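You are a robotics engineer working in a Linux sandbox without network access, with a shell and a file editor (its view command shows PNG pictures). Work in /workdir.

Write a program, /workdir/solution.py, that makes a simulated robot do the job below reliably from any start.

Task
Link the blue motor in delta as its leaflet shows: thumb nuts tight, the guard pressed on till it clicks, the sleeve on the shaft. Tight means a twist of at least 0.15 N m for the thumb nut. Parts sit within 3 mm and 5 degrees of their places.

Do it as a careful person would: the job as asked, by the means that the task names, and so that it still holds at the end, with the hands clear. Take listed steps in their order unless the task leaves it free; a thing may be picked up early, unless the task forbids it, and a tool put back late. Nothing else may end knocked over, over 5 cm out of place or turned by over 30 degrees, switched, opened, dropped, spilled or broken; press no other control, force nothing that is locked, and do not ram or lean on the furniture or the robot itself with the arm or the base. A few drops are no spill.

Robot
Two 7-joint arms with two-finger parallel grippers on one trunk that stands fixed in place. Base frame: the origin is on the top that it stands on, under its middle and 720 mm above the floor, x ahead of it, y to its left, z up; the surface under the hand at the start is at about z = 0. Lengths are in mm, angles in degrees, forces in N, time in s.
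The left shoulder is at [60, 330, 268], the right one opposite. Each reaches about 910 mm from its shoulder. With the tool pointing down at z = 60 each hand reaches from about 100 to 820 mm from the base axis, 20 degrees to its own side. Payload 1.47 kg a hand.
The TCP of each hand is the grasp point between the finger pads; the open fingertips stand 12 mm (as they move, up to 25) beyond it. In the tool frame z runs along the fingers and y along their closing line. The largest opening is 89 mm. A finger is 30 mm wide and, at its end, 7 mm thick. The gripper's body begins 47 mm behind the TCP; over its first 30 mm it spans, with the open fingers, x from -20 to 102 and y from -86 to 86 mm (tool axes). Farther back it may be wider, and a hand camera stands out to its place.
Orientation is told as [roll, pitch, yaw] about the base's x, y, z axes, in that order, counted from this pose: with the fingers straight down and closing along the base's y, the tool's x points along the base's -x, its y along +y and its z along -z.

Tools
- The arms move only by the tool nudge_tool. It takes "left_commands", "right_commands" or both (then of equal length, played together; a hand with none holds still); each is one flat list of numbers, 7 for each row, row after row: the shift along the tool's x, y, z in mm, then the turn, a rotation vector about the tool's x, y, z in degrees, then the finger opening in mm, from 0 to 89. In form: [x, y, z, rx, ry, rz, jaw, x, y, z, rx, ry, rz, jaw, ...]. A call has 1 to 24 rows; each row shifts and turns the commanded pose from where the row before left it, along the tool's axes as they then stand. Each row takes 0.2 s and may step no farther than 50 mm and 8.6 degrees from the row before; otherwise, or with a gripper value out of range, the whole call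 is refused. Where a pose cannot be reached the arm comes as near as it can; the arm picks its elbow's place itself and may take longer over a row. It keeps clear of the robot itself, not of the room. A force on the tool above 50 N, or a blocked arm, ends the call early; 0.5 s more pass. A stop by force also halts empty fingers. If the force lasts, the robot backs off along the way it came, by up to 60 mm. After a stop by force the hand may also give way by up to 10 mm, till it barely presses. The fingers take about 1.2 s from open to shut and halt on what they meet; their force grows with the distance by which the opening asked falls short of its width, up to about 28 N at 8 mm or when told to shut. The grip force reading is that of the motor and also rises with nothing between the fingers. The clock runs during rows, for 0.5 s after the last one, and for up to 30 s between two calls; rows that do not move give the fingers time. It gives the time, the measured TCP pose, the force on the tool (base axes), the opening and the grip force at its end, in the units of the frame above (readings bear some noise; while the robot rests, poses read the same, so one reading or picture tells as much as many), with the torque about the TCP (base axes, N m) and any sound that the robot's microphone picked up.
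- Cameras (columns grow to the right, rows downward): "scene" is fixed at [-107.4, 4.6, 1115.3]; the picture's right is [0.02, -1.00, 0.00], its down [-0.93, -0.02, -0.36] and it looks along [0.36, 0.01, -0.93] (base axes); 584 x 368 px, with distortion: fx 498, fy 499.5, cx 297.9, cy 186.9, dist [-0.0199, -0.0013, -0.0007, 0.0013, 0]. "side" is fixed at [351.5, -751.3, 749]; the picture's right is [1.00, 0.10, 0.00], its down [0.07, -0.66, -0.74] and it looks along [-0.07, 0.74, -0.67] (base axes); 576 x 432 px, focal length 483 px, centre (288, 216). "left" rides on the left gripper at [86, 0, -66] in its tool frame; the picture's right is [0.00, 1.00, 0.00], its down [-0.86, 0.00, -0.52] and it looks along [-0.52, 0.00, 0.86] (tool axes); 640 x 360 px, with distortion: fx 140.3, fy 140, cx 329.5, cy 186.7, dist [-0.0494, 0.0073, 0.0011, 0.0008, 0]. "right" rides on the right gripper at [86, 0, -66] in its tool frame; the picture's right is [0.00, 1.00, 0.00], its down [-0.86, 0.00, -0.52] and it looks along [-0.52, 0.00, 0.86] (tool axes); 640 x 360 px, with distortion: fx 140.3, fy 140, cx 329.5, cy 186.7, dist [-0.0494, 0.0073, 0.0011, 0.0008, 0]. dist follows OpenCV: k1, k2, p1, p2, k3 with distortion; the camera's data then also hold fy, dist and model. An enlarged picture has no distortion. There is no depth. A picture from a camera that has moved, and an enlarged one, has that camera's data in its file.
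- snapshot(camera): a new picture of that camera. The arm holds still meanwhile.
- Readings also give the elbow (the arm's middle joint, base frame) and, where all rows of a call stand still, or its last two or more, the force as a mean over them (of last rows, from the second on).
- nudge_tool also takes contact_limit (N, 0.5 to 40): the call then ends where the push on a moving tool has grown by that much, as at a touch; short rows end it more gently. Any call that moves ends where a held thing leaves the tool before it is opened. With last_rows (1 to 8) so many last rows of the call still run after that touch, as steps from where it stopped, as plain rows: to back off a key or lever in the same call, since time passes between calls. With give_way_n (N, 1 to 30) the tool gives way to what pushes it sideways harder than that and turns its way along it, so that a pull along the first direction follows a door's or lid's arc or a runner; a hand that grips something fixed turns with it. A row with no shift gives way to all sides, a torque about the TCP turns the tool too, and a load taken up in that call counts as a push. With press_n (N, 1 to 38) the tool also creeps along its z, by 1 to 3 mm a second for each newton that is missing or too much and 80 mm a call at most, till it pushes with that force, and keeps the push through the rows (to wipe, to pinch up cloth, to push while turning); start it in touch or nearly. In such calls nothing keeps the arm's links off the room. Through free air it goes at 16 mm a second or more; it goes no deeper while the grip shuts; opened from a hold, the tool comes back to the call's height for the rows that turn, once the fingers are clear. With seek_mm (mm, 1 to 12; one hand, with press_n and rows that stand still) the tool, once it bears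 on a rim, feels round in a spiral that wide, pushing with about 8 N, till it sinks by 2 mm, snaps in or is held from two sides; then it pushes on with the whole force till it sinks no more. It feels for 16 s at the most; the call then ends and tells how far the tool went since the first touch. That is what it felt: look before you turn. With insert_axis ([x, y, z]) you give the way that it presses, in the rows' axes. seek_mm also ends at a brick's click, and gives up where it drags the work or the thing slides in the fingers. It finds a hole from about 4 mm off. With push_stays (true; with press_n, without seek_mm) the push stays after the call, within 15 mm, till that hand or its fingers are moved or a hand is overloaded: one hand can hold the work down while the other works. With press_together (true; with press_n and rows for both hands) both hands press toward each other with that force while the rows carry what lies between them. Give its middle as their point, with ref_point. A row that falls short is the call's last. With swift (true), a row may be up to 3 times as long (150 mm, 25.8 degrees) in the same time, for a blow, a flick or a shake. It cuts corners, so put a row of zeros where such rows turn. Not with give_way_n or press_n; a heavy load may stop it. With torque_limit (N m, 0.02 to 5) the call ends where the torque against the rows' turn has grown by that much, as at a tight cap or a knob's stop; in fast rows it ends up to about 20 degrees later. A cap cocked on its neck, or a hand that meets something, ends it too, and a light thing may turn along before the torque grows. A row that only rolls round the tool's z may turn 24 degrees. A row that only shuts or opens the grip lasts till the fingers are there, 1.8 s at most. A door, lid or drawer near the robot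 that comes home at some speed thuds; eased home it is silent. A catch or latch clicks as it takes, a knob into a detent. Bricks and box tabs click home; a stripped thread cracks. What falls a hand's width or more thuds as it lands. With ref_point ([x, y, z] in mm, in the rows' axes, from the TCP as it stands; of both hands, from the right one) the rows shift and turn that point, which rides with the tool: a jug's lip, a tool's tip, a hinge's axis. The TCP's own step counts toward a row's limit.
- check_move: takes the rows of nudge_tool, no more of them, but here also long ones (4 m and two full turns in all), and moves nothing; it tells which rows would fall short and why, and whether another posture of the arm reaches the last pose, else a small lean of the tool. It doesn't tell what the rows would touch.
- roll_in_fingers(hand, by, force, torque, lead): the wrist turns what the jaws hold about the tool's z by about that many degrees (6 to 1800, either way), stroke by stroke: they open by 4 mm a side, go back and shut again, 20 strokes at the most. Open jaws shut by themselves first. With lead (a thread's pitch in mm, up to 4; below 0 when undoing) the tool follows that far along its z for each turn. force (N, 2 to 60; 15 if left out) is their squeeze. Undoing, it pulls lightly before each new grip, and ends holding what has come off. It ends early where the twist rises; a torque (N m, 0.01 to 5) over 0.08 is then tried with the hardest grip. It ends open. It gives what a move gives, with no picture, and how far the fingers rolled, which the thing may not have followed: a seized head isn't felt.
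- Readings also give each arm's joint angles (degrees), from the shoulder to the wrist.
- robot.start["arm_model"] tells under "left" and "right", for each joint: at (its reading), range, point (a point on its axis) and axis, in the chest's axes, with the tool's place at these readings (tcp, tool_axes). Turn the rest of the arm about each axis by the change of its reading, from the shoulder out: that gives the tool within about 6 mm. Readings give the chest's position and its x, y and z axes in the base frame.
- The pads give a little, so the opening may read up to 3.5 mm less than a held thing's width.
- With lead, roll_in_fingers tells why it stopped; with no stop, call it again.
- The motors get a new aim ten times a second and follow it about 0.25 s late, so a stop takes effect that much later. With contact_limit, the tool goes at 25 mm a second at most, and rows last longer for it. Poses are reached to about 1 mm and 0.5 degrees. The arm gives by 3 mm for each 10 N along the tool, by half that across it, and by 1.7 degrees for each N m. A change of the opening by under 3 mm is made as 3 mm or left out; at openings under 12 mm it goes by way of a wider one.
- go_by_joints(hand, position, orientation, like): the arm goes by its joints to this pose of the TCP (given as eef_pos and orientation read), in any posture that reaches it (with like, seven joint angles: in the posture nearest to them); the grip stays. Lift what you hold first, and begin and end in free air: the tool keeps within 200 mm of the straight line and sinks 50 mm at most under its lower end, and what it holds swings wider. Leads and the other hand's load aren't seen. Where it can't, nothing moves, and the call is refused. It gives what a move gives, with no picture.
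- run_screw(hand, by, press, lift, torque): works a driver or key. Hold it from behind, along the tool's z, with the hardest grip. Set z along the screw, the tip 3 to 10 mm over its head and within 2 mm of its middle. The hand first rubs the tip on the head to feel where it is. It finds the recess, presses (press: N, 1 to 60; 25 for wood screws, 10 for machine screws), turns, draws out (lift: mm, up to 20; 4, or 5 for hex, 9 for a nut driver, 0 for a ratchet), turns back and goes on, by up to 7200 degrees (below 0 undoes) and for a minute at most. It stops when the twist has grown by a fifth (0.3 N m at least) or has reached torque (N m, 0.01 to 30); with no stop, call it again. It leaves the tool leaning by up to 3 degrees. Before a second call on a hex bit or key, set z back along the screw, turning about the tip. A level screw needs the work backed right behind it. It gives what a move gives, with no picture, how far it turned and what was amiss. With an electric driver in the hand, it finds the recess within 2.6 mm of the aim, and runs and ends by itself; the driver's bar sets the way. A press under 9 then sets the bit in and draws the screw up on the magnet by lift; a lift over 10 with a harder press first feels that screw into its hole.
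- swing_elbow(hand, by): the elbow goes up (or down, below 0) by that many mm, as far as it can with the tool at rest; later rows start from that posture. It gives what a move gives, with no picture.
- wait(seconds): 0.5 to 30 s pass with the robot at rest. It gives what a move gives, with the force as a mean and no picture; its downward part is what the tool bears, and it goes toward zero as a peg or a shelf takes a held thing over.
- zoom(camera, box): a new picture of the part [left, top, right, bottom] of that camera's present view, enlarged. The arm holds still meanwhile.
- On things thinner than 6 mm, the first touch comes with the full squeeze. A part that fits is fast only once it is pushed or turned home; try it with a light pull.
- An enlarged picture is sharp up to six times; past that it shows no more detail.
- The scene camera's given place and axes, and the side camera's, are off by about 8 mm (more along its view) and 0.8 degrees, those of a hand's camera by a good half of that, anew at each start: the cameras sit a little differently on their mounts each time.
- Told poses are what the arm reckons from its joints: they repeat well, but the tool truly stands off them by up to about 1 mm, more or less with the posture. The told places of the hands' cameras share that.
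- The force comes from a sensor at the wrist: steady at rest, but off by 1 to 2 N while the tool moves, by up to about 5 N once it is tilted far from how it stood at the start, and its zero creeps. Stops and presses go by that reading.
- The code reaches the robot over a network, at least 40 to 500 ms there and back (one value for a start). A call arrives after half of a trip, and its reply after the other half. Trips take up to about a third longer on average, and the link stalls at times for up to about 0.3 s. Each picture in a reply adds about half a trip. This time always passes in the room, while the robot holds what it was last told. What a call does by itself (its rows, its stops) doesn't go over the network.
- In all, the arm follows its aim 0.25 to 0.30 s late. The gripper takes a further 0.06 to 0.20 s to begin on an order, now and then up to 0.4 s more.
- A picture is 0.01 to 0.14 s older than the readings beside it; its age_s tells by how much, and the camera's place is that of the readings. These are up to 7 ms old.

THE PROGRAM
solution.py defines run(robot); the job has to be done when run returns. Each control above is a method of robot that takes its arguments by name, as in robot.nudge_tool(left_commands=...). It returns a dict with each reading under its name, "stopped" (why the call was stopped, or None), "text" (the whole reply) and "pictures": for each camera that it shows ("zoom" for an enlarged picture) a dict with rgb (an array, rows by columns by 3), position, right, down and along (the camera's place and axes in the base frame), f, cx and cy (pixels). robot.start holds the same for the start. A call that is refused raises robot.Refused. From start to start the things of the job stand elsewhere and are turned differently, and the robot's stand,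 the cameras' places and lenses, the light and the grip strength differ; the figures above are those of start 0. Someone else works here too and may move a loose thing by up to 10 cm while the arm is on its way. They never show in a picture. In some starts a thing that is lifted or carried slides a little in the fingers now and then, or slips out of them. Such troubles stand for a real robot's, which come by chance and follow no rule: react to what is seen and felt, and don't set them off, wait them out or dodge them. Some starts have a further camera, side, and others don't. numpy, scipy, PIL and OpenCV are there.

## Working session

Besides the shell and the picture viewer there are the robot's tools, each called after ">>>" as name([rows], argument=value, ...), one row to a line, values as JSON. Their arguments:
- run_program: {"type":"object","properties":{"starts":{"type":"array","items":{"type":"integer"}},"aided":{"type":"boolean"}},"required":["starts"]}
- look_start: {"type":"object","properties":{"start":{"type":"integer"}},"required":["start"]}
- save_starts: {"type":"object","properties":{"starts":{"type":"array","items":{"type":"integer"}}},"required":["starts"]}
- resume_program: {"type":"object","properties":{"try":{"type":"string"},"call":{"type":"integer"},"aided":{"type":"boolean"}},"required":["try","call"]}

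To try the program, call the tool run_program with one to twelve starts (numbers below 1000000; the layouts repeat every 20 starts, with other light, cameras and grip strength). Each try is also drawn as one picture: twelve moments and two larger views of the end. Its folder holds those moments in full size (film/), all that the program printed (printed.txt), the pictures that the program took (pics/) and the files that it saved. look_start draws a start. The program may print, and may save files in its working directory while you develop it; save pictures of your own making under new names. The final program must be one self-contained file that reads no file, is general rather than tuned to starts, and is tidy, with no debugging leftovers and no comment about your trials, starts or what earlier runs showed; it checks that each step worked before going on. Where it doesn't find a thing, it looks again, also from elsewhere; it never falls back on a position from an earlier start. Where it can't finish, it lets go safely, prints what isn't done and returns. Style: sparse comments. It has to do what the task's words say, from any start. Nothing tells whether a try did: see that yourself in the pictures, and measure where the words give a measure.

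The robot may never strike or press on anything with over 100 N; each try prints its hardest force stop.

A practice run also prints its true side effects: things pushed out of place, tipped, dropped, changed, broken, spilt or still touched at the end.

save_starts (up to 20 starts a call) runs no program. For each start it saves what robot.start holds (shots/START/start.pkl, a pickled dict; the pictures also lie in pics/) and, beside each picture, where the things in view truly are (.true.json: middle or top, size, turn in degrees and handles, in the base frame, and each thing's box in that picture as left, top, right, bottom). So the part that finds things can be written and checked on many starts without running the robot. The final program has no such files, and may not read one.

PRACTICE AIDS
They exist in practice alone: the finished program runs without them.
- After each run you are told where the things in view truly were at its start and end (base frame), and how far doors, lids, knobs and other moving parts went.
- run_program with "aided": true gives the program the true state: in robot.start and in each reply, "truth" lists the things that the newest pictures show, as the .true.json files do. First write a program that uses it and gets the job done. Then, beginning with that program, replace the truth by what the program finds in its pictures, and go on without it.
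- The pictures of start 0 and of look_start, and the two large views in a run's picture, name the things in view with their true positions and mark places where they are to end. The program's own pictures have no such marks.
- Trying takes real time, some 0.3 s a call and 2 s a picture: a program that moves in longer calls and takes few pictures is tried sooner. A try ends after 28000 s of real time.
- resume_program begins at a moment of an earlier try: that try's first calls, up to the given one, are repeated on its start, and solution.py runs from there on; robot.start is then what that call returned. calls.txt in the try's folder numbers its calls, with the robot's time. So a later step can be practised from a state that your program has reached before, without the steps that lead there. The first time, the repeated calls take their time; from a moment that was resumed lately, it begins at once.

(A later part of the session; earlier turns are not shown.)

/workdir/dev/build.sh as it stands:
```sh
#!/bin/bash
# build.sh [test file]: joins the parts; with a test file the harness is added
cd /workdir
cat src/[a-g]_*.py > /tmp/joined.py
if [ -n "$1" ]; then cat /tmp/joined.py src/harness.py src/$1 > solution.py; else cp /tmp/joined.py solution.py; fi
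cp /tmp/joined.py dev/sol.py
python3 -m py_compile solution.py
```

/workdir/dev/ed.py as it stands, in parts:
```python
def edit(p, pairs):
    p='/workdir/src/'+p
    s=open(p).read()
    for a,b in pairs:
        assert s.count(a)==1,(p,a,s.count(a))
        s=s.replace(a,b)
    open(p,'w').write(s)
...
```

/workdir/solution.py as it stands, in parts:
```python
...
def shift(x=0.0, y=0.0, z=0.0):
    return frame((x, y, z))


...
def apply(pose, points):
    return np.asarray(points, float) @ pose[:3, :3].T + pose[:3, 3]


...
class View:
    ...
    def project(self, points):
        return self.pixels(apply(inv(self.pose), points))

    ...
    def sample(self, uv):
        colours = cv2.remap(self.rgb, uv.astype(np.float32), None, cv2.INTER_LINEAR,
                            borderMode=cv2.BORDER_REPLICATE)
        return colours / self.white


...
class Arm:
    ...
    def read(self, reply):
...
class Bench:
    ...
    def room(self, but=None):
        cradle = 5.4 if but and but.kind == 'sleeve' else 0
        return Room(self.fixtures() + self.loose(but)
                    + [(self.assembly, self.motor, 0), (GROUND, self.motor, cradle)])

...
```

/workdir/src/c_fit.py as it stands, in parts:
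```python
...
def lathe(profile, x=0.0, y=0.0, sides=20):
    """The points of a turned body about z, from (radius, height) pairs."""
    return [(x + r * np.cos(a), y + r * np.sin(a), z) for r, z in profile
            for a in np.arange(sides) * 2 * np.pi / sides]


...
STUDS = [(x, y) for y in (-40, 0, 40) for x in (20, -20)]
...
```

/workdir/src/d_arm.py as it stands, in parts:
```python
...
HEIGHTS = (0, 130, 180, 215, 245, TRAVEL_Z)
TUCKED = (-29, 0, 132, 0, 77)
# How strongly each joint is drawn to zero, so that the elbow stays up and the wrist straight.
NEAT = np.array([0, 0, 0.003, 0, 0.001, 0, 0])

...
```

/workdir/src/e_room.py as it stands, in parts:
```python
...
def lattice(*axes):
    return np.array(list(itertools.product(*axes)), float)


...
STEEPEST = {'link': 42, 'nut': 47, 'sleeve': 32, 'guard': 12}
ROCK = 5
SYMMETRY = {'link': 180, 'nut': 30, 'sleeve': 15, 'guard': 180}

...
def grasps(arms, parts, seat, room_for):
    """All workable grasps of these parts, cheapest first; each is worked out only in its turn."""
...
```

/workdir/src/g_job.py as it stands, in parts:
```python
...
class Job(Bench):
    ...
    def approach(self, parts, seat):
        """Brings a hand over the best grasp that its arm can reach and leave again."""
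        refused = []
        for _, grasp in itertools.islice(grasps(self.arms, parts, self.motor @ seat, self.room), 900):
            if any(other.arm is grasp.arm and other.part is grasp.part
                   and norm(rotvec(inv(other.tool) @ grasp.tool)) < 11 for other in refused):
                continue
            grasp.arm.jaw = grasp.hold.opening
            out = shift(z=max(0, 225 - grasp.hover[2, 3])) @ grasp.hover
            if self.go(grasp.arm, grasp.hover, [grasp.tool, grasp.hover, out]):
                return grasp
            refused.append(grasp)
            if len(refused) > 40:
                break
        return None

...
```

```bash
cd /workdir; cat src/c_fit.py
```

```text
# ---------------------------------------------------------------- shapes

class Solid:
    """A convex piece of a model, or a flat mark that shows toward `facing`."""

    def __init__(self, points, tone=None, facing=None, hole=False):
        self.points, self.tone = np.array(points, float), tone
        self.facing, self.hole = facing, hole
        self.planes = None
        if facing is None:
            self.planes = np.unique(ConvexHull(self.points).equations.round(5), axis=0)

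    def moved(self, pose):
        facing = None if self.facing is None else pose[:3, :3] @ self.facing
        return Solid(apply(pose, self.points), self.tone, facing, self.hole)

    def distance(self, points):
        return (points @ self.planes[:, :3].T + self.planes[:, 3]).max(-1)

    def entry(self, eye, rays, grow=0.0):
        """The share of each ray at which it enters the solid, infinite if it misses."""
        slopes = rays @ self.planes[:, :3].T
        slopes[np.abs(slopes) < 1e-9] = 1e-9
        cuts = (grow - self.planes[:, :3] @ eye - self.planes[:, 3]) / slopes
        first = np.where(slopes < 0, cuts, -np.inf).max(1)
        return np.where(first < np.where(slopes > 0, cuts, np.inf).min(1), first, np.inf)


def block(low, high, bevel=0.0):
    """The corners of a box, its edges rounded off by the bevel."""
    points = []
    for signs in itertools.product((-1, 1), repeat=3):
        corner = np.where(np.array(signs) > 0, high, low) - bevel * np.array(signs)
        for way in ((1, 0, 0), (0, 1, 0), (0, 0, 1), (1, 1, 0), (1, 0, 1), (0, 1, 1)):
            points.append(corner + bevel * np.multiply(signs, way) / norm(way))
    return np.unique(points, axis=0)


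def lathe(profile, x=0.0, y=0.0, sides=20):
    """The points of a turned body about z, from (radius, height) pairs."""
    return [(x + r * np.cos(a), y + r * np.sin(a), z) for r, z in profile
            for a in np.arange(sides) * 2 * np.pi / sides]


PLATE_Z, BOARD, TABLE = 155.4, -146.0, -155.4
STUDS = [(x, y) for y in (-40, 0, 40) for x in (20, -20)]
PLATE = [Solid(block((-42.9, -59.9, -4.6), (42.9, 59.9, 0), 1.5), 'cream')] + [
    Solid(lathe([(2.7, 0.3), (2.7, 11), (1.7, 12)], x, y), 'brass') for x, y in STUDS]
SHAFT_TIP = shift(0, -129.8, -79) @ turn(X, 90) @ turn(Z, 90)
MOTOR_REAR = (0, 116, -79)
SHAFT = [Solid(lathe([(7, -29), (7, -0.6), (6.4, 0)]), 'steel')]
LINK = [Solid(block((-7.9, -7.3, 1.7), (7.9, 7.3, 10.8), 1.5), 'blue'),
        Solid(block((-27.7, -6.9, 0), (27.7, 6.9, 1.7)), 'brass')] + [
    Solid(lathe([(3.1, 0.85)], x), 'brass', way, True) for x in (-20, 20) for way in (Z, -Z)]
NUT = [Solid(lathe([(10.3, 11), (10.3, 23)], sides=24), 'black'),
       Solid(lathe([(7.3, 0), (7.3, 11)]), 'brass'),
       Solid(lathe([(3.15, 23)]), 'bore', Z), Solid(lathe([(3, 0)]), 'bore', -Z)]
SLEEVE = [Solid(lathe([(10.9, 0), (10.9, 30.8), (9.4, 32.7)]), 'yellow'),
          Solid(lathe([(7, 0)]), 'bore', -Z)]
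END_FOR_END = shift(z=32.7) @ turn(X, 180)
GUARD = [Solid(lathe([(10.4, 36), (12.7, 56)]), 'black'),
         Solid(block((-46.5, -63.5, 0), (46.5, 63.5, 36)), 'grey'),
         Solid(block((-46.5, -63.5, 36), (46.5, 63.5, 36)), 'grey', Z)]
SHEET = np.array([(x, y, z) for x, z in ((0, 0), (134, 265)) for y in (-210, 210)], float)
LEAFLET = [Solid(SHEET, 'cream', Z - 2 * X)]


def fingertip(opening):
    return np.interp(opening, (40, 89), (25, 12))


def fingers(opening):
    tip = fingertip(opening)
    pad = block((-15, opening / 2, tip - 55), (15, opening / 2 + 7, tip))
    back = block((-9, opening / 2, tip - 70), (9, opening / 2 + 14, tip - 9))
    return [Solid(part * (1, side, 1)) for part in (pad, back) for side in (-1, 1)]


# ---------------------------------------------------------------- fitting shapes to pictures

# How the log of red, green and blue changes from a tone out to its surroundings.
CONTRAST = {'black': (0.6, 0.5, 0.4), 'bore': (0.5, 0.5, 0.5), 'blue': (0.9, 0.2, -0.8),
            'brass': (-0.45, -0.45, 0.9), 'yellow': (-0.45, -0.55, 1.0), 'grey': (1.0, 0, -1.0),
            'cream': (-0.9, -0.4, 0), 'steel': (0.5, 0, -0.5)}
FREE = (20, 20, 20, 30, 30, 30)
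SWELL = 1.0


def blockers_of(view, scene):
    blockers = list(scene)
    if view.arm:
        blockers.append((fingers(view.jaw), view.tool))
    return blockers


def blocked(points, view, blockers):
    hidden = np.zeros(len(points), bool)
    for solids, pose in blockers:
        eye, local = apply(inv(pose), view.pose[:3, 3]), apply(inv(pose), points)
        for solid in solids:
            if solid.planes is not None:
                hidden |= solid.entry(eye, local - eye, 0.8) < 1
    return hidden


def outline(model, pose, view, blockers):
    """Visible points on the model's outlines, their outward normals in the picture, their solids."""
    to_camera = inv(view.pose) @ pose
    eye = inv(to_camera)[:3, 3]
    points, normals, pieces = [np.zeros((0, 3))], [np.zeros((0, 2))], [np.zeros(0, int)]
    for number, solid in enumerate(model):
        if solid.facing is not None and (eye - solid.points[0]) @ solid.facing < 0:
            continue
        uv = view.pixels(apply(to_camera, solid.points))
        a = cv2.convexHull(uv.astype(np.float32), returnPoints=False).ravel()
        b = np.roll(a, -1)
        sides = uv[b] - uv[a]
        lengths = norm(sides, axis=1) + 1e-9
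        ends = np.cumsum(lengths)
        count = int(np.clip(ends[-1] / 4, 6, 150))
        along = (np.arange(count) + 0.5) * ends[-1] / count
        k = np.searchsorted(ends, along)
        share = ((ends[k] - along) / lengths[k])[:, None]
        points.append(share * solid.points[a[k]] + (1 - share) * solid.points[b[k]])
        normals.append(sides[k, ::-1] * (1, -1) / lengths[k, None] * (-1 if solid.hole else 1))
        pieces.append([number] * count)
    points, normals, pieces = (np.concatenate(a) for a in (points, normals, pieces))
    seen = view.shows(view.pixels(apply(to_camera, points)), 4)
    seen &= ~blocked(apply(pose, points), view, blockers)
    for solid in model:
        if solid.planes is not None:
            seen &= solid.entry(eye, points - eye, -0.8 if len(model) == 1 else -0.25) > 0.99
    return points[seen], normals[seen], pieces[seen]


def contrasts_of(model, pieces):
    return np.array([CONTRAST[solid.tone] for solid in model])[pieces]


def find_edges(view, uv, normals, contrasts, reach):
    """How far along each normal the likeliest edge lies, in pixels, and its strength."""
    step = max(0.7, reach / 12)
    count = int(reach / step) + 3
    offsets = np.arange(-count, count + 1) * step
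    lines = uv[:, None] + offsets[:, None] * normals[:, None]
    aside = normals[:, None, ::-1] * (1.3, -1.3)
    colours = (view.sample(lines - aside) + view.sample(lines) + view.sample(lines + aside)) / 3
    slopes = (colours[:, 2:] - colours[:, :-2]) / (2 * min(step, 1.5))
    level = ndimage.uniform_filter1d(colours, max(3, int(6 / step) | 1), 1)[:, 1:-1]
    slopes /= level + 12
    strength = np.maximum((slopes * contrasts[:, None]).sum(-1), 0) + 0.35 * norm(slopes, axis=-1)
    offsets = offsets[1:-1]
    peak = (strength[:, 1:-1] >= strength[:, 2:]) & (strength[:, 1:-1] >= strength[:, :-2])
    near = np.exp(-(offsets[1:-1] / reach) ** 2)
    rows, best = np.arange(len(uv)), (strength[:, 1:-1] * peak * near).argmax(1) + 1
    before, top, after = (strength[rows, best + k] for k in (-1, 0, 1))
    fine = np.clip(0.5 * (before - after) / (before - 2 * top + after - 1e-9), -0.5, 0.5)
    return offsets[best] + fine * step, top * peak[rows, best - 1]


def match(model, pose, view, blockers, reach):
    """Outline points with the edge found for each: points, normals, solids, misses, trust."""
    points, normals, pieces = outline(model, pose, view, blockers)
    if len(points) == 0:
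        return points, normals, pieces, np.zeros(0), np.zeros(0)
    misses, strength = find_edges(view, view.project(apply(pose, points)), normals,
                                  contrasts_of(model, pieces), reach)
    return points, normals, pieces, misses, np.clip((strength - 0.015) / 0.035, 0, 1)


def fit(model, pose, views, leeway=FREE, reaches=(4, 2, 1, 0.5), axes=np.eye(3), scene=(),
        expected=None):
    """Moves the model onto the edges in the views.

    leeway gives the likely shift (mm) and turn (degrees) from the expected pose, about the axes;
    reaches the distances (mm) at which edges are looked for, round by round. Blur makes things
    look fatter or thinner, so each solid's outline may also swell a little.
    """
    heart = np.concatenate([solid.points for solid in model]).mean(0)
    expected = pose if expected is None else expected
    blockers = [blockers_of(view, scene) for view in views]
    spread = np.r_[leeway, [SWELL] * len(model)] + 1e-3
    for reach in reaches:
        centre, slopes, misses, trusts = apply(pose, heart), [], [], []
        for view, hiding in zip(views, blockers):
            pixels = max(2.0, reach * view.scale(centre))
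            points, normals, pieces, miss, trust = match(model, pose, view, hiding, pixels)
            points = apply(pose, points)
            local = apply(inv(view.pose), points)
            pull = normals * view.focal / local[:, 2:]
            pull = np.c_[pull, -(pull * local[:, :2]).sum(1) / local[:, 2]] @ view.pose[:3, :3].T
            slopes.append(np.c_[pull @ axes, np.radians(np.cross(points - centre, pull)) @ axes,
                                np.eye(len(model))[pieces]] / pixels)
            misses.append(miss / pixels)
            trusts.append(trust)
        slopes, misses, trusts = (np.concatenate(a) for a in (slopes, misses, trusts))
        moved = np.r_[(centre - apply(expected, heart)) @ axes, rotvec(pose @ inv(expected)) @ axes,
                      np.zeros(len(model))]
        step, stiff = 0 * spread, 0.5 / spread ** 2 / max(reach, 0.5) ** 2
        for width in (0.7, 0.4, 0.3):
            weighted = slopes.T * trusts / (1 + ((misses - slopes @ step) / width) ** 2) ** 2
            step = np.linalg.solve(weighted @ slopes + np.diag(stiff),
                                   weighted @ misses - stiff * moved)
        pose = frame(centre + axes @ step[:3]) @ turn(axes @ step[3:6]) @ frame(-centre) @ pose
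    return pose


def support(model, pose, view, scene=()):
    """The share of the model's visible outline that has an edge under it."""
    *_, misses, trust = match(model, pose, view, blockers_of(view, scene), 3.0)
    return (trust / (1 + (misses / 1.3) ** 4)).sum() / (len(trust) + 3)


def relief(model, pose, view, scene=()):
    """The share of a light model's visible outline at which the surroundings are darker."""
    points, normals, _ = outline(model, pose, view, blockers_of(view, scene))
    if len(points) < 10:
        return 0.0
    uv = view.project(apply(pose, points))
    inner, outer = (view.sample(uv[:, None] + side * normals[:, None] * [[2], [4], [6]]).sum((1, 2))
                    for side in (-1, 1))
    return np.clip(np.log((inner + 50) / (outer + 50)) / 0.15, -1, 1).mean()


def slide(model, pose, view, radius, level=False, scene=(), count=3):
    """The best few poses, with scores, from shifting the model about in the picture."""
    points, normals, pieces = outline(model, pose, view, blockers_of(view, scene))
    if len(points) < 10:
        return [(0.0, pose)]
    every = len(points) // 120 + 1
    points, normals = apply(pose, points[::every]), normals[::every]
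    contrasts = contrasts_of(model, pieces[::every])
    centre = points.mean(0)
    scale, cells = view.scale(centre), int(np.clip(radius * 1.1, 6, 16))
    step = radius * scale / cells
    shifts = np.stack(np.meshgrid(*[np.arange(-cells, cells + 1) * step] * 2), -1)
    uv = view.project(points)[:, None] + shifts.reshape(-1, 2)
    across = max(0.8 * step, 1.5) * normals[:, None]
    change = np.log((view.sample(uv + across) + 12) / (view.sample(uv - across) + 12))
    score = np.clip((change * contrasts[:, None]).sum(-1), -0.15, 0.3).mean(0) / 0.3
    if model[0].tone in ('black', 'blue', 'yellow'):
        heart = model[0].points.mean(0)
        inner = view.project(apply(pose, heart + 0.7 * (model[0].points[::3] - heart)))
        inner = view.sample(inner[:, None] + shifts.reshape(-1, 2))
        score += 0.3 * has_tone(model[0].tone, inner).mean(0)
    score = score.reshape(shifts.shape[:2])
    peaks = np.argwhere(score == ndimage.maximum_filter(score, 3))
    found = []
    for i, j in sorted(peaks, key=lambda ij: -score[tuple(ij)])[:count]:
        way = view.pose[:3, :2] @ shifts[i, j] / scale
        if level:
            way = view.at_height(view.project(centre + way), centre[2]) - centre
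        found.append((score[i, j], frame(way) @ pose))
    return found


def track(model, pose, view, radius, leeway=FREE, axes=np.eye(3), scene=()):
    """The model's pose within about that radius of the one given, and its support."""
    reaches = [reach for reach in (5, 3) if reach < radius / 2] + [2, 1.5, 1, 0.5]
    found = []
    for _, guess in [(0, pose)] + slide(model, pose, view, radius, leeway[2] < 1, scene):
        guess = fit(model, guess, [view], leeway, reaches, axes, scene, pose)
        found.append((guess, support(model, guess, view, scene)))
    return max(found, key=lambda pair: pair[1])


def sight_plate(plate, view, radius):
    """The plate's pose and support in a view whose camera may sit nearer or farther than told."""
    found, ray = [], unit((plate - view.pose)[:3, 3])
    for depth in (0, -9, 9, -18, 18):
        found.append(track(PLATE, frame(depth * ray) @ plate, view, radius))
        if found[-1][1] > 0.85:
            break
    return max(found, key=lambda pair: pair[1])


def adjust_mount(sightings):
    """The camera's mount and the plate's pose that explain sightings from several sides."""
    seen = [(view.tool, inv(view.pose) @ pose) for view, pose in sightings]

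    def poses(x):
        return MOUNT @ frame(x[:3]) @ turn(x[3:6]), frame(x[6:9]) @ turn(Z, x[9])

    def misses(x):
        mount, plate = poses(x)
        errors = [inv(plate) @ tool @ mount @ pose for tool, pose in seen]
        return np.concatenate([x[:3] / 8, x[3:6] / 0.3, [(x[8] - PLATE_Z) / 1.5]] + [
            np.r_[error[:3, 3] / 0.5, rotvec(error) / 0.25] for error in errors])

    x = [0] * 6 + [*sightings[0][1][:3, 3], heading(sightings[0][1][:3, 0])]
    for loss in ('soft_l1', 'cauchy'):
        x = least_squares(misses, x, loss=loss, f_scale=2).x
    return poses(x)


# ---------------------------------------------------------------- telling the parts

def spins(step, *leans, full=360):
    return [turn(Z, yaw) @ lean for lean in leans for yaw in range(0, full, step)]


MODELS = {'link': LINK, 'nut': NUT, 'guard': GUARD, 'sleeve': SLEEVE}
ENDS = [np.eye(4), turn(X, 180)]
RESTS = {'link': spins(15, *ENDS, full=180) + spins(15, turn(X, 90)),
         'nut': ENDS + spins(30, turn(Y, 90)),
         'guard': spins(10, np.eye(4), full=180),
         'sleeve': ENDS + spins(30, turn(Y, 90))}
LEANS = {'link': spins(20, turn(Y, 15), turn(X, 30)), 'nut': spins(45, turn(Y, 60), turn(Y, 120)),
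         'guard': [], 'sleeve': []}
SPOTS = {'dark': ((-0.4, -0.4, -0.2), 6, 21, 0.14, ('nut', 'guard')),
         'blue': ((-1, 0, 1), 3, 16, 0.3, ('link',)),
         'yellow': ((0.4, 0.6, -1), 5, 23, 0.3, ('sleeve', 'nut'))}


@functools.lru_cache
def corners(kind):
    return np.concatenate([solid.points for solid in MODELS[kind]])


def middle(kind, pose):
    return apply(pose, (corners(kind).min(0) + corners(kind).max(0)) / 2)


def resting(kind, pose, floor):
    """The pose in which a part let go like that comes to lie."""
    up = pose[2, :3]
    ups = [Z * 1.2, -Z] + ([Y, -Y] if kind == 'link' else [unit(up * (1, 1, 0) + 1e-6 * X)])
    level = swing(pose[:3, :3] @ max(ups, key=lambda way: way @ up), Z) @ frame(axes=pose[:3, :3])
    over = (middle(kind, pose) - middle(kind, level)) * (1, 1, 0)
    return frame(over + (floor - apply(level, corners(kind))[:, 2].min()) * Z) @ level


def spots(view, centre, radius, pitch=1.5):
    """Dark, blue and yellow patches of a part's size, near a point and at its height."""
    steps = np.arange(-radius - 24, radius + 24, pitch)
    grid = centre + np.stack(np.meshgrid(steps, steps, [0], indexing='ij'), -1)[:, :, 0]
    uv = view.project(grid)
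    logs = np.log(view.sample(uv) + 10)
    inside = view.shows(uv, 2) & (norm(grid - centre, axis=-1) < radius)
    found = []
    for name, (weights, core, ring, least, _) in SPOTS.items():
        feature = ndimage.gaussian_filter(logs @ weights, 1.5 / pitch)
        around = [np.roll(feature, np.round(ring / pitch * np.array([np.cos(a), np.sin(a)]))
                          .astype(int), (0, 1)) for a in np.arange(16) * np.pi / 8]
        score = ndimage.gaussian_filter(feature, core / pitch / 1.4) - np.sort(around, 0)[11]
        peaks = (score == ndimage.maximum_filter(score, int(20 / pitch))) & (score > least) & inside
        found += [(score[i, j] / least, name, grid[i, j]) for i, j in np.argwhere(peaks)]
    found.sort(key=lambda spot: -spot[0])
    return [spot[1:] for spot in found
            if not blocked(spot[2][None], view, blockers_of(view, ()))[0]]


def has_tone(tone, rgb):
    red, green, blue = np.moveaxis(rgb + 4, -1, 0)
    pale = rgb.min(-1) + 12 > 0.7 * rgb.max(-1)
    golden = (blue < 0.53 * green) | (green > 0.84 * red) & (
        (blue < 0.8 * green) & (green > 170) | (blue < 0.92 * green) & (green > 240))
    bluish = (blue > 1.35 * red) | (blue > np.maximum(red, green) + 10) & (blue > 115)
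    return {'black': pale & (green < 125), 'grey': pale, 'blue': bluish,
            'brass': golden, 'yellow': golden}[tone]


def agreement(model, pose, view, scene=()):
    """The share of the model's visible face that has its colour, piece by piece."""
    solids = [solid for solid in model if solid.planes is not None]
    eye, shares, counts = apply(inv(pose), view.pose[:3, 3]), [], []
    for solid in solids:
        centre = solid.points.mean(0)
        points = np.concatenate([centre + share * (solid.points - centre)
                                 for share in np.arange(0.25, 0.9, 0.15)])
        entries = np.array([other.entry(eye, points - eye, 0 if other is solid else 0.7)
                            for other in solids])
        points = apply(pose, points[entries.argmin(0) == solids.index(solid)])
        uv = view.project(points)
        uv = uv[view.shows(uv) & ~blocked(points, view, blockers_of(view, scene))]
        if len(uv):
            shares.append(has_tone(solid.tone, view.sample(uv[None])).mean())
            counts.append(len(uv) / len(solid.points) * (1 if solid is solids[0] else 0.5))
    return np.average(shares, weights=counts) if counts else 0.0


def merit(kind, pose, view, scene=()):
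    model = MODELS[kind]
    return support(model, pose, view, scene) * (0.3 + 0.7 * agreement(model, pose, view, scene))


def find_mouth(pose, view):
    """The sleeve's pose with its open end the right way round, where the view tells."""
    eye = view.pose[:3, 3]
    near = min(pose, pose @ END_FOR_END, key=lambda end: norm(end[:3, 3] - eye))
    if angle(apply(inv(near), eye), -Z) > 72:
        return pose
    inner, rim = (np.median(view.sample(view.project(apply(near, [lathe([(r, 0)])])))[..., :2].sum(-1))
                  for r in (4, 8.7))
    return near if inner < 0.77 * rim else near @ END_FOR_END


def identify(kind, view, uv, floor, scene=()):
    """The best pose, and its merit, of such a part near that pixel, lying on that height."""
    model = MODELS[kind]
    heart = model[0].points.mean(0)
    guesses, found = [], []
    for number, lean in enumerate(RESTS[kind] + LEANS[kind]):
        height = floor + apply(lean, heart)[2] - apply(lean, corners(kind))[:, 2].min()
        pose = frame(view.at_height(uv, height)) @ lean @ frame(-heart)
        score, pose = slide(model, pose, view, 9, True, scene, 1)[0]
        guesses.append((score, pose, number >= len(RESTS[kind])))
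    guesses.sort(key=lambda guess: -guess[0])
    for leaning, count in ((False, 5), (True, 3)):
        for pose in [guess[1] for guess in guesses if guess[2] == leaning][:count]:
            tilt = 15 * leaning
            pose = fit(model, pose, [view], (20, 20, 4, tilt, tilt, 30), (4, 3, 2, 1.5, 1, 1, 0.5),
                       scene=scene)
            found.append((pose, merit(kind, pose, view, scene) - 0.05 * leaning))
    return max(found, key=lambda pair: pair[1])
```

```bash
cd /workdir; dev/build.sh; python3 -m pyflakes solution.py; awk 'length>100 {print FILENAME": "FNR": "length}' src/[a-g]_*.py; wc -l solution.py; grep -n "open(\|pickle\|truth\|say(" solution.py; python3 - <<'EOF'
import ast,re
src=open('/workdir/solution.py').read()
t=ast.parse(src)
names=[n.name for n in ast.walk(t) if isinstance(n,(ast.FunctionDef,ast.ClassDef))]
names+=[x.id for n in t.body if isinstance(n,ast.Assign) for tt in n.targets for x in ast.walk(tt) if isinstance(x,ast.Name)]
print([n for n in set(names) if len(re.findall(r'\b'+n+r'\b',src))<2])
attrs=set(re.findall(r'self\.(\w+)',src))
print([a for a in attrs if len(re.findall(r'\.'+a+r'\b',src))<2 and 'def '+a not in src])
EOF
```

```text
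src/c_fit.py: 107: 101
src/c_fit.py: 393: 103
src/d_arm.py: 27: 101
src/e_room.py: 35: 101
src/e_room.py: 79: 101
src/e_room.py: 195: 107
src/e_room.py: 210: 102
src/g_job.py: 4: 101
src/g_job.py: 84: 102
src/g_job.py: 158: 102
src/g_job.py: 298: 103
1916 solution.py
['run']
[]
python3.13: No module named pyflakes
```

```bash
cd /workdir; for s in c_fit:107 c_fit:393 d_arm:27 e_room:35 e_room:79 e_room:195 e_room:210 g_job:4 g_job:84 g_job:158 g_job:298; do f=${s%:*}; n=${s#*:}; echo "== $s"; sed -n "${n}p" src/$f.py; done; cat dev/ed.py
```

```text
== c_fit:107
    """Visible points on the model's outlines, their outward normals in the picture, their solids."""
== c_fit:393
    inner, rim = (np.median(view.sample(view.project(apply(near, [lathe([(r, 0)])])))[..., :2].sum(-1))
== d_arm:27
        self.low, self.high = np.transpose(model['range']) + np.outer((1, -1), (9, 9, 9, 3, 9, 9, 9))
== e_room:35
    parts = [lattice((-15, 15), [half + 7], [tip - 38]), lattice((-13, 13), [half + 18], [tip - 45]),
== e_room:79
            room[near] = np.minimum(room[near], (flat[near] @ planes[:, :3].T + planes[:, 3]).max(1))
== e_room:195
        leans = [0, -6, 6, -12, 12, -18, 18, -24, 24, -35, 35, -45, 45, -52, 52, -58, 58, -65, 65, -71, 71]
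== e_room:210
    cover = np.clip(np.minimum(14.5 - np.abs(patch[..., 0]), tip - patch[..., 2]) / 2.5, 0, 1).mean(1)
== g_job:4
    + [(f'thumb nut {number + 1}', 'nut', shift(x, y, 1.6)) for number, (x, y) in enumerate(STUDS)] \
== g_job:84
        for _, grasp in itertools.islice(grasps(self.arms, parts, self.motor @ seat, self.room), 900):
== g_job:158
        """Tool poses at which to let the held part go, the best first, each with how it then lies."""
== g_job:298
        """Sets the shut fingertips against what lies near the point; returns their tool pose there."""
def edit(p, pairs):
    p='/workdir/src/'+p
    s=open(p).read()
    for a,b in pairs:
        assert s.count(a)==1,(p,a,s.count(a))
        s=s.replace(a,b)
    open(p,'w').write(s)
def between(p,a,b,new):
    p='/workdir/src/'+p
    s=open(p).read(); assert s.count(a)==1,(a,s.count(a))
    i=s.index(a); j=s.index(b,i+1) if b else len(s)
    open(p,'w').write(s[:i]+new+s[j:])
```

```bash
cd /workdir/dev; cp ../solution.py /tmp/before.py; python3 - <<'EOF'
from ed import *
edit('c_fit.py',[
('''"""Visible points on the model's outlines, their outward normals in the picture, their solids."""''',
 '''"""Visible points on the model's outlines, their normals in the picture, and their solids."""'''),
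('''    inner, rim = (np.median(view.sample(view.project(apply(near, [lathe([(r, 0)])])))[..., :2].sum(-1))
                  for r in (4, 8.7))
''','''    rings = [view.project(apply(near, [lathe([(radius, 0)])])) for radius in (4, 8.7)]
    inner, rim = (np.median(view.sample(ring)[..., :2].sum(-1)) for ring in rings)
''')])
edit('d_arm.py',[
('''        self.low, self.high = np.transpose(model['range']) + np.outer((1, -1), (9, 9, 9, 3, 9, 9, 9))
''','''        self.low, self.high = np.transpose(model['range']) + np.outer((1, -1), JOINT_MARGINS)
'''),
('''TUCKED = (-29, 0, 132, 0, 77)
''','''TUCKED = (-29, 0, 132, 0, 77)
JOINT_MARGINS = (9, 9, 9, 3, 9, 9, 9)
''')])
edit('e_room.py',[
('''    parts = [lattice((-15, 15), [half + 7], [tip - 38]), lattice((-13, 13), [half + 18], [tip - 45]),
''','''    parts = [lattice((-15, 15), [half + 7], [tip - 38]),
             lattice((-13, 13), [half + 18], [tip - 45]),
'''),
('''            room[near] = np.minimum(room[near], (flat[near] @ planes[:, :3].T + planes[:, 3]).max(1))
''','''            distance = (flat[near] @ planes[:, :3].T + planes[:, 3]).max(1)
            room[near] = np.minimum(room[near], distance)
'''),
('''        leans = [0, -6, 6, -12, 12, -18, 18, -24, 24, -35, 35, -45, 45, -52, 52, -58, 58, -65, 65, -71, 71]
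        for lean, way in itertools.product(leans + [square] * bool(2 < abs(square) < 55), (1, -1)):
''','''        leans = HAND_LEANS + [square] * bool(2 < abs(square) < 55)
        for lean, way in itertools.product(leans, (1, -1)):
'''),
('''ROCK = 5
''','''HAND_LEANS = [0] + [way * lean for lean in (6, 12, 18, 24, 35, 45, 52, 58, 65, 71)
                    for way in (-1, 1)]
ROCK = 5
'''),
('''    cover = np.clip(np.minimum(14.5 - np.abs(patch[..., 0]), tip - patch[..., 2]) / 2.5, 0, 1).mean(1)
''','''    inside = np.minimum(14.5 - np.abs(patch[..., 0]), tip - patch[..., 2])
    cover = np.clip(inside / 2.5, 0, 1).mean(1)
''')])
edit('g_job.py',[
('''STEPS = [(f'link {number + 1}', 'link', shift(0, y, 0)) for number, y in enumerate((-40, 0, 40))] \\
    + [(f'thumb nut {number + 1}', 'nut', shift(x, y, 1.6)) for number, (x, y) in enumerate(STUDS)] \\
''','''STEPS = [(f'link {number}', 'link', shift(0, y, 0)) for number, y in enumerate((-40, 0, 40), 1)] \\
    + [(f'thumb nut {number}', 'nut', shift(x, y, 1.6)) for number, (x, y) in enumerate(STUDS, 1)] \\
'''),
('''        refused = []
        for _, grasp in itertools.islice(grasps(self.arms, parts, self.motor @ seat, self.room), 900):
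''','''        refused, options = [], grasps(self.arms, parts, self.motor @ seat, self.room)
        for _, grasp in itertools.islice(options, 900):
'''),
('"""Tool poses at which to let the held part go, the best first, each with how it then lies."""',
 '"""Tool poses at which to let the held part go, best first, each with how it then lies."""'),
('"""Sets the shut fingertips against what lies near the point; returns their tool pose there."""',
 '"""Sets the shut fingertips against what lies near the point; returns the pose for it."""')])
EOF
cd ..; dev/build.sh; awk 'length>100 {print FILENAME": "FNR": "length}' src/[a-g]_*.py; diff /tmp/before.py solution.py; python3 -c "
import solution as s; print(s.HAND_LEANS, [n for n,_,_ in s.STEPS])"; sed -n 1,5p solution.py; md5sum solution.py
```

```text
267c267
<     """Visible points on the model's outlines, their outward normals in the picture, their solids."""
---
>     """Visible points on the model's outlines, their normals in the picture, and their solids."""
553,554c553,554
<     inner, rim = (np.median(view.sample(view.project(apply(near, [lathe([(r, 0)])])))[..., :2].sum(-1))
<                   for r in (4, 8.7))
---
>     rings = [view.project(apply(near, [lathe([(radius, 0)])])) for radius in (4, 8.7)]
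>     inner, rim = (np.median(view.sample(ring)[..., :2].sum(-1)) for ring in rings)
587a588
> JOINT_MARGINS = (9, 9, 9, 3, 9, 9, 9)
604c605
<         self.low, self.high = np.transpose(model['range']) + np.outer((1, -1), (9, 9, 9, 3, 9, 9, 9))
---
>         self.low, self.high = np.transpose(model['range']) + np.outer((1, -1), JOINT_MARGINS)
881c882,883
<     parts = [lattice((-15, 15), [half + 7], [tip - 38]), lattice((-13, 13), [half + 18], [tip - 45]),
---
>     parts = [lattice((-15, 15), [half + 7], [tip - 38]),
>              lattice((-13, 13), [half + 18], [tip - 45]),
925c927,928
<             room[near] = np.minimum(room[near], (flat[near] @ planes[:, :3].T + planes[:, 3]).max(1))
---
>             distance = (flat[near] @ planes[:, :3].T + planes[:, 3]).max(1)
>             room[near] = np.minimum(room[near], distance)
1002a1006,1007
> HAND_LEANS = [0] + [way * lean for lean in (6, 12, 18, 24, 35, 45, 52, 58, 65, 71)
>                     for way in (-1, 1)]
1041,1042c1046,1047
<         leans = [0, -6, 6, -12, 12, -18, 18, -24, 24, -35, 35, -45, 45, -52, 52, -58, 58, -65, 65, -71, 71]
<         for lean, way in itertools.product(leans + [square] * bool(2 < abs(square) < 55), (1, -1)):
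---
>         leans = HAND_LEANS + [square] * bool(2 < abs(square) < 55)
>         for lean, way in itertools.product(leans, (1, -1)):
1056c1061,1062
<     cover = np.clip(np.minimum(14.5 - np.abs(patch[..., 0]), tip - patch[..., 2]) / 2.5, 0, 1).mean(1)
---
>     inside = np.minimum(14.5 - np.abs(patch[..., 0]), tip - patch[..., 2])
>     cover = np.clip(inside / 2.5, 0, 1).mean(1)
1510,1511c1516,1517
< STEPS = [(f'link {number + 1}', 'link', shift(0, y, 0)) for number, y in enumerate((-40, 0, 40))] \
<     + [(f'thumb nut {number + 1}', 'nut', shift(x, y, 1.6)) for number, (x, y) in enumerate(STUDS)] \
---
> STEPS = [(f'link {number}', 'link', shift(0, y, 0)) for number, y in enumerate((-40, 0, 40), 1)] \
>     + [(f'thumb nut {number}', 'nut', shift(x, y, 1.6)) for number, (x, y) in enumerate(STUDS, 1)] \
1590,1591c1596,1597
<         refused = []
<         for _, grasp in itertools.islice(grasps(self.arms, parts, self.motor @ seat, self.room), 900):
---
>         refused, options = [], grasps(self.arms, parts, self.motor @ seat, self.room)
>         for _, grasp in itertools.islice(options, 900):
1665c1671
<         """Tool poses at which to let the held part go, the best first, each with how it then lies."""
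---
>         """Tool poses at which to let the held part go, best first, each with how it then lies."""
1805c1811
<         """Sets the shut fingertips against what lies near the point; returns their tool pose there."""
---
>         """Sets the shut fingertips against what lies near the point; returns the pose for it."""
[0, -6, 6, -12, 12, -18, 18, -24, 24, -35, 35, -45, 45, -52, 52, -58, 58, -65, 65, -71, 71] ['link 1', 'link 2', 'link 3', 'thumb nut 1', 'thumb nut 2', 'thumb nut 3', 'thumb nut 4', 'thumb nut 5', 'thumb nut 6', 'guard', 'shaft sleeve']
"""Links the motor in delta: three links, six thumb nuts, the guard and the shaft sleeve.

Poses are 4x4 matrices in mm. The motor's frame has its origin in the middle of the
terminal plate's top, z up and the shaft toward -y.
"""
38f958860b08d6e41d488d5b34eb6d00  solution.py
```

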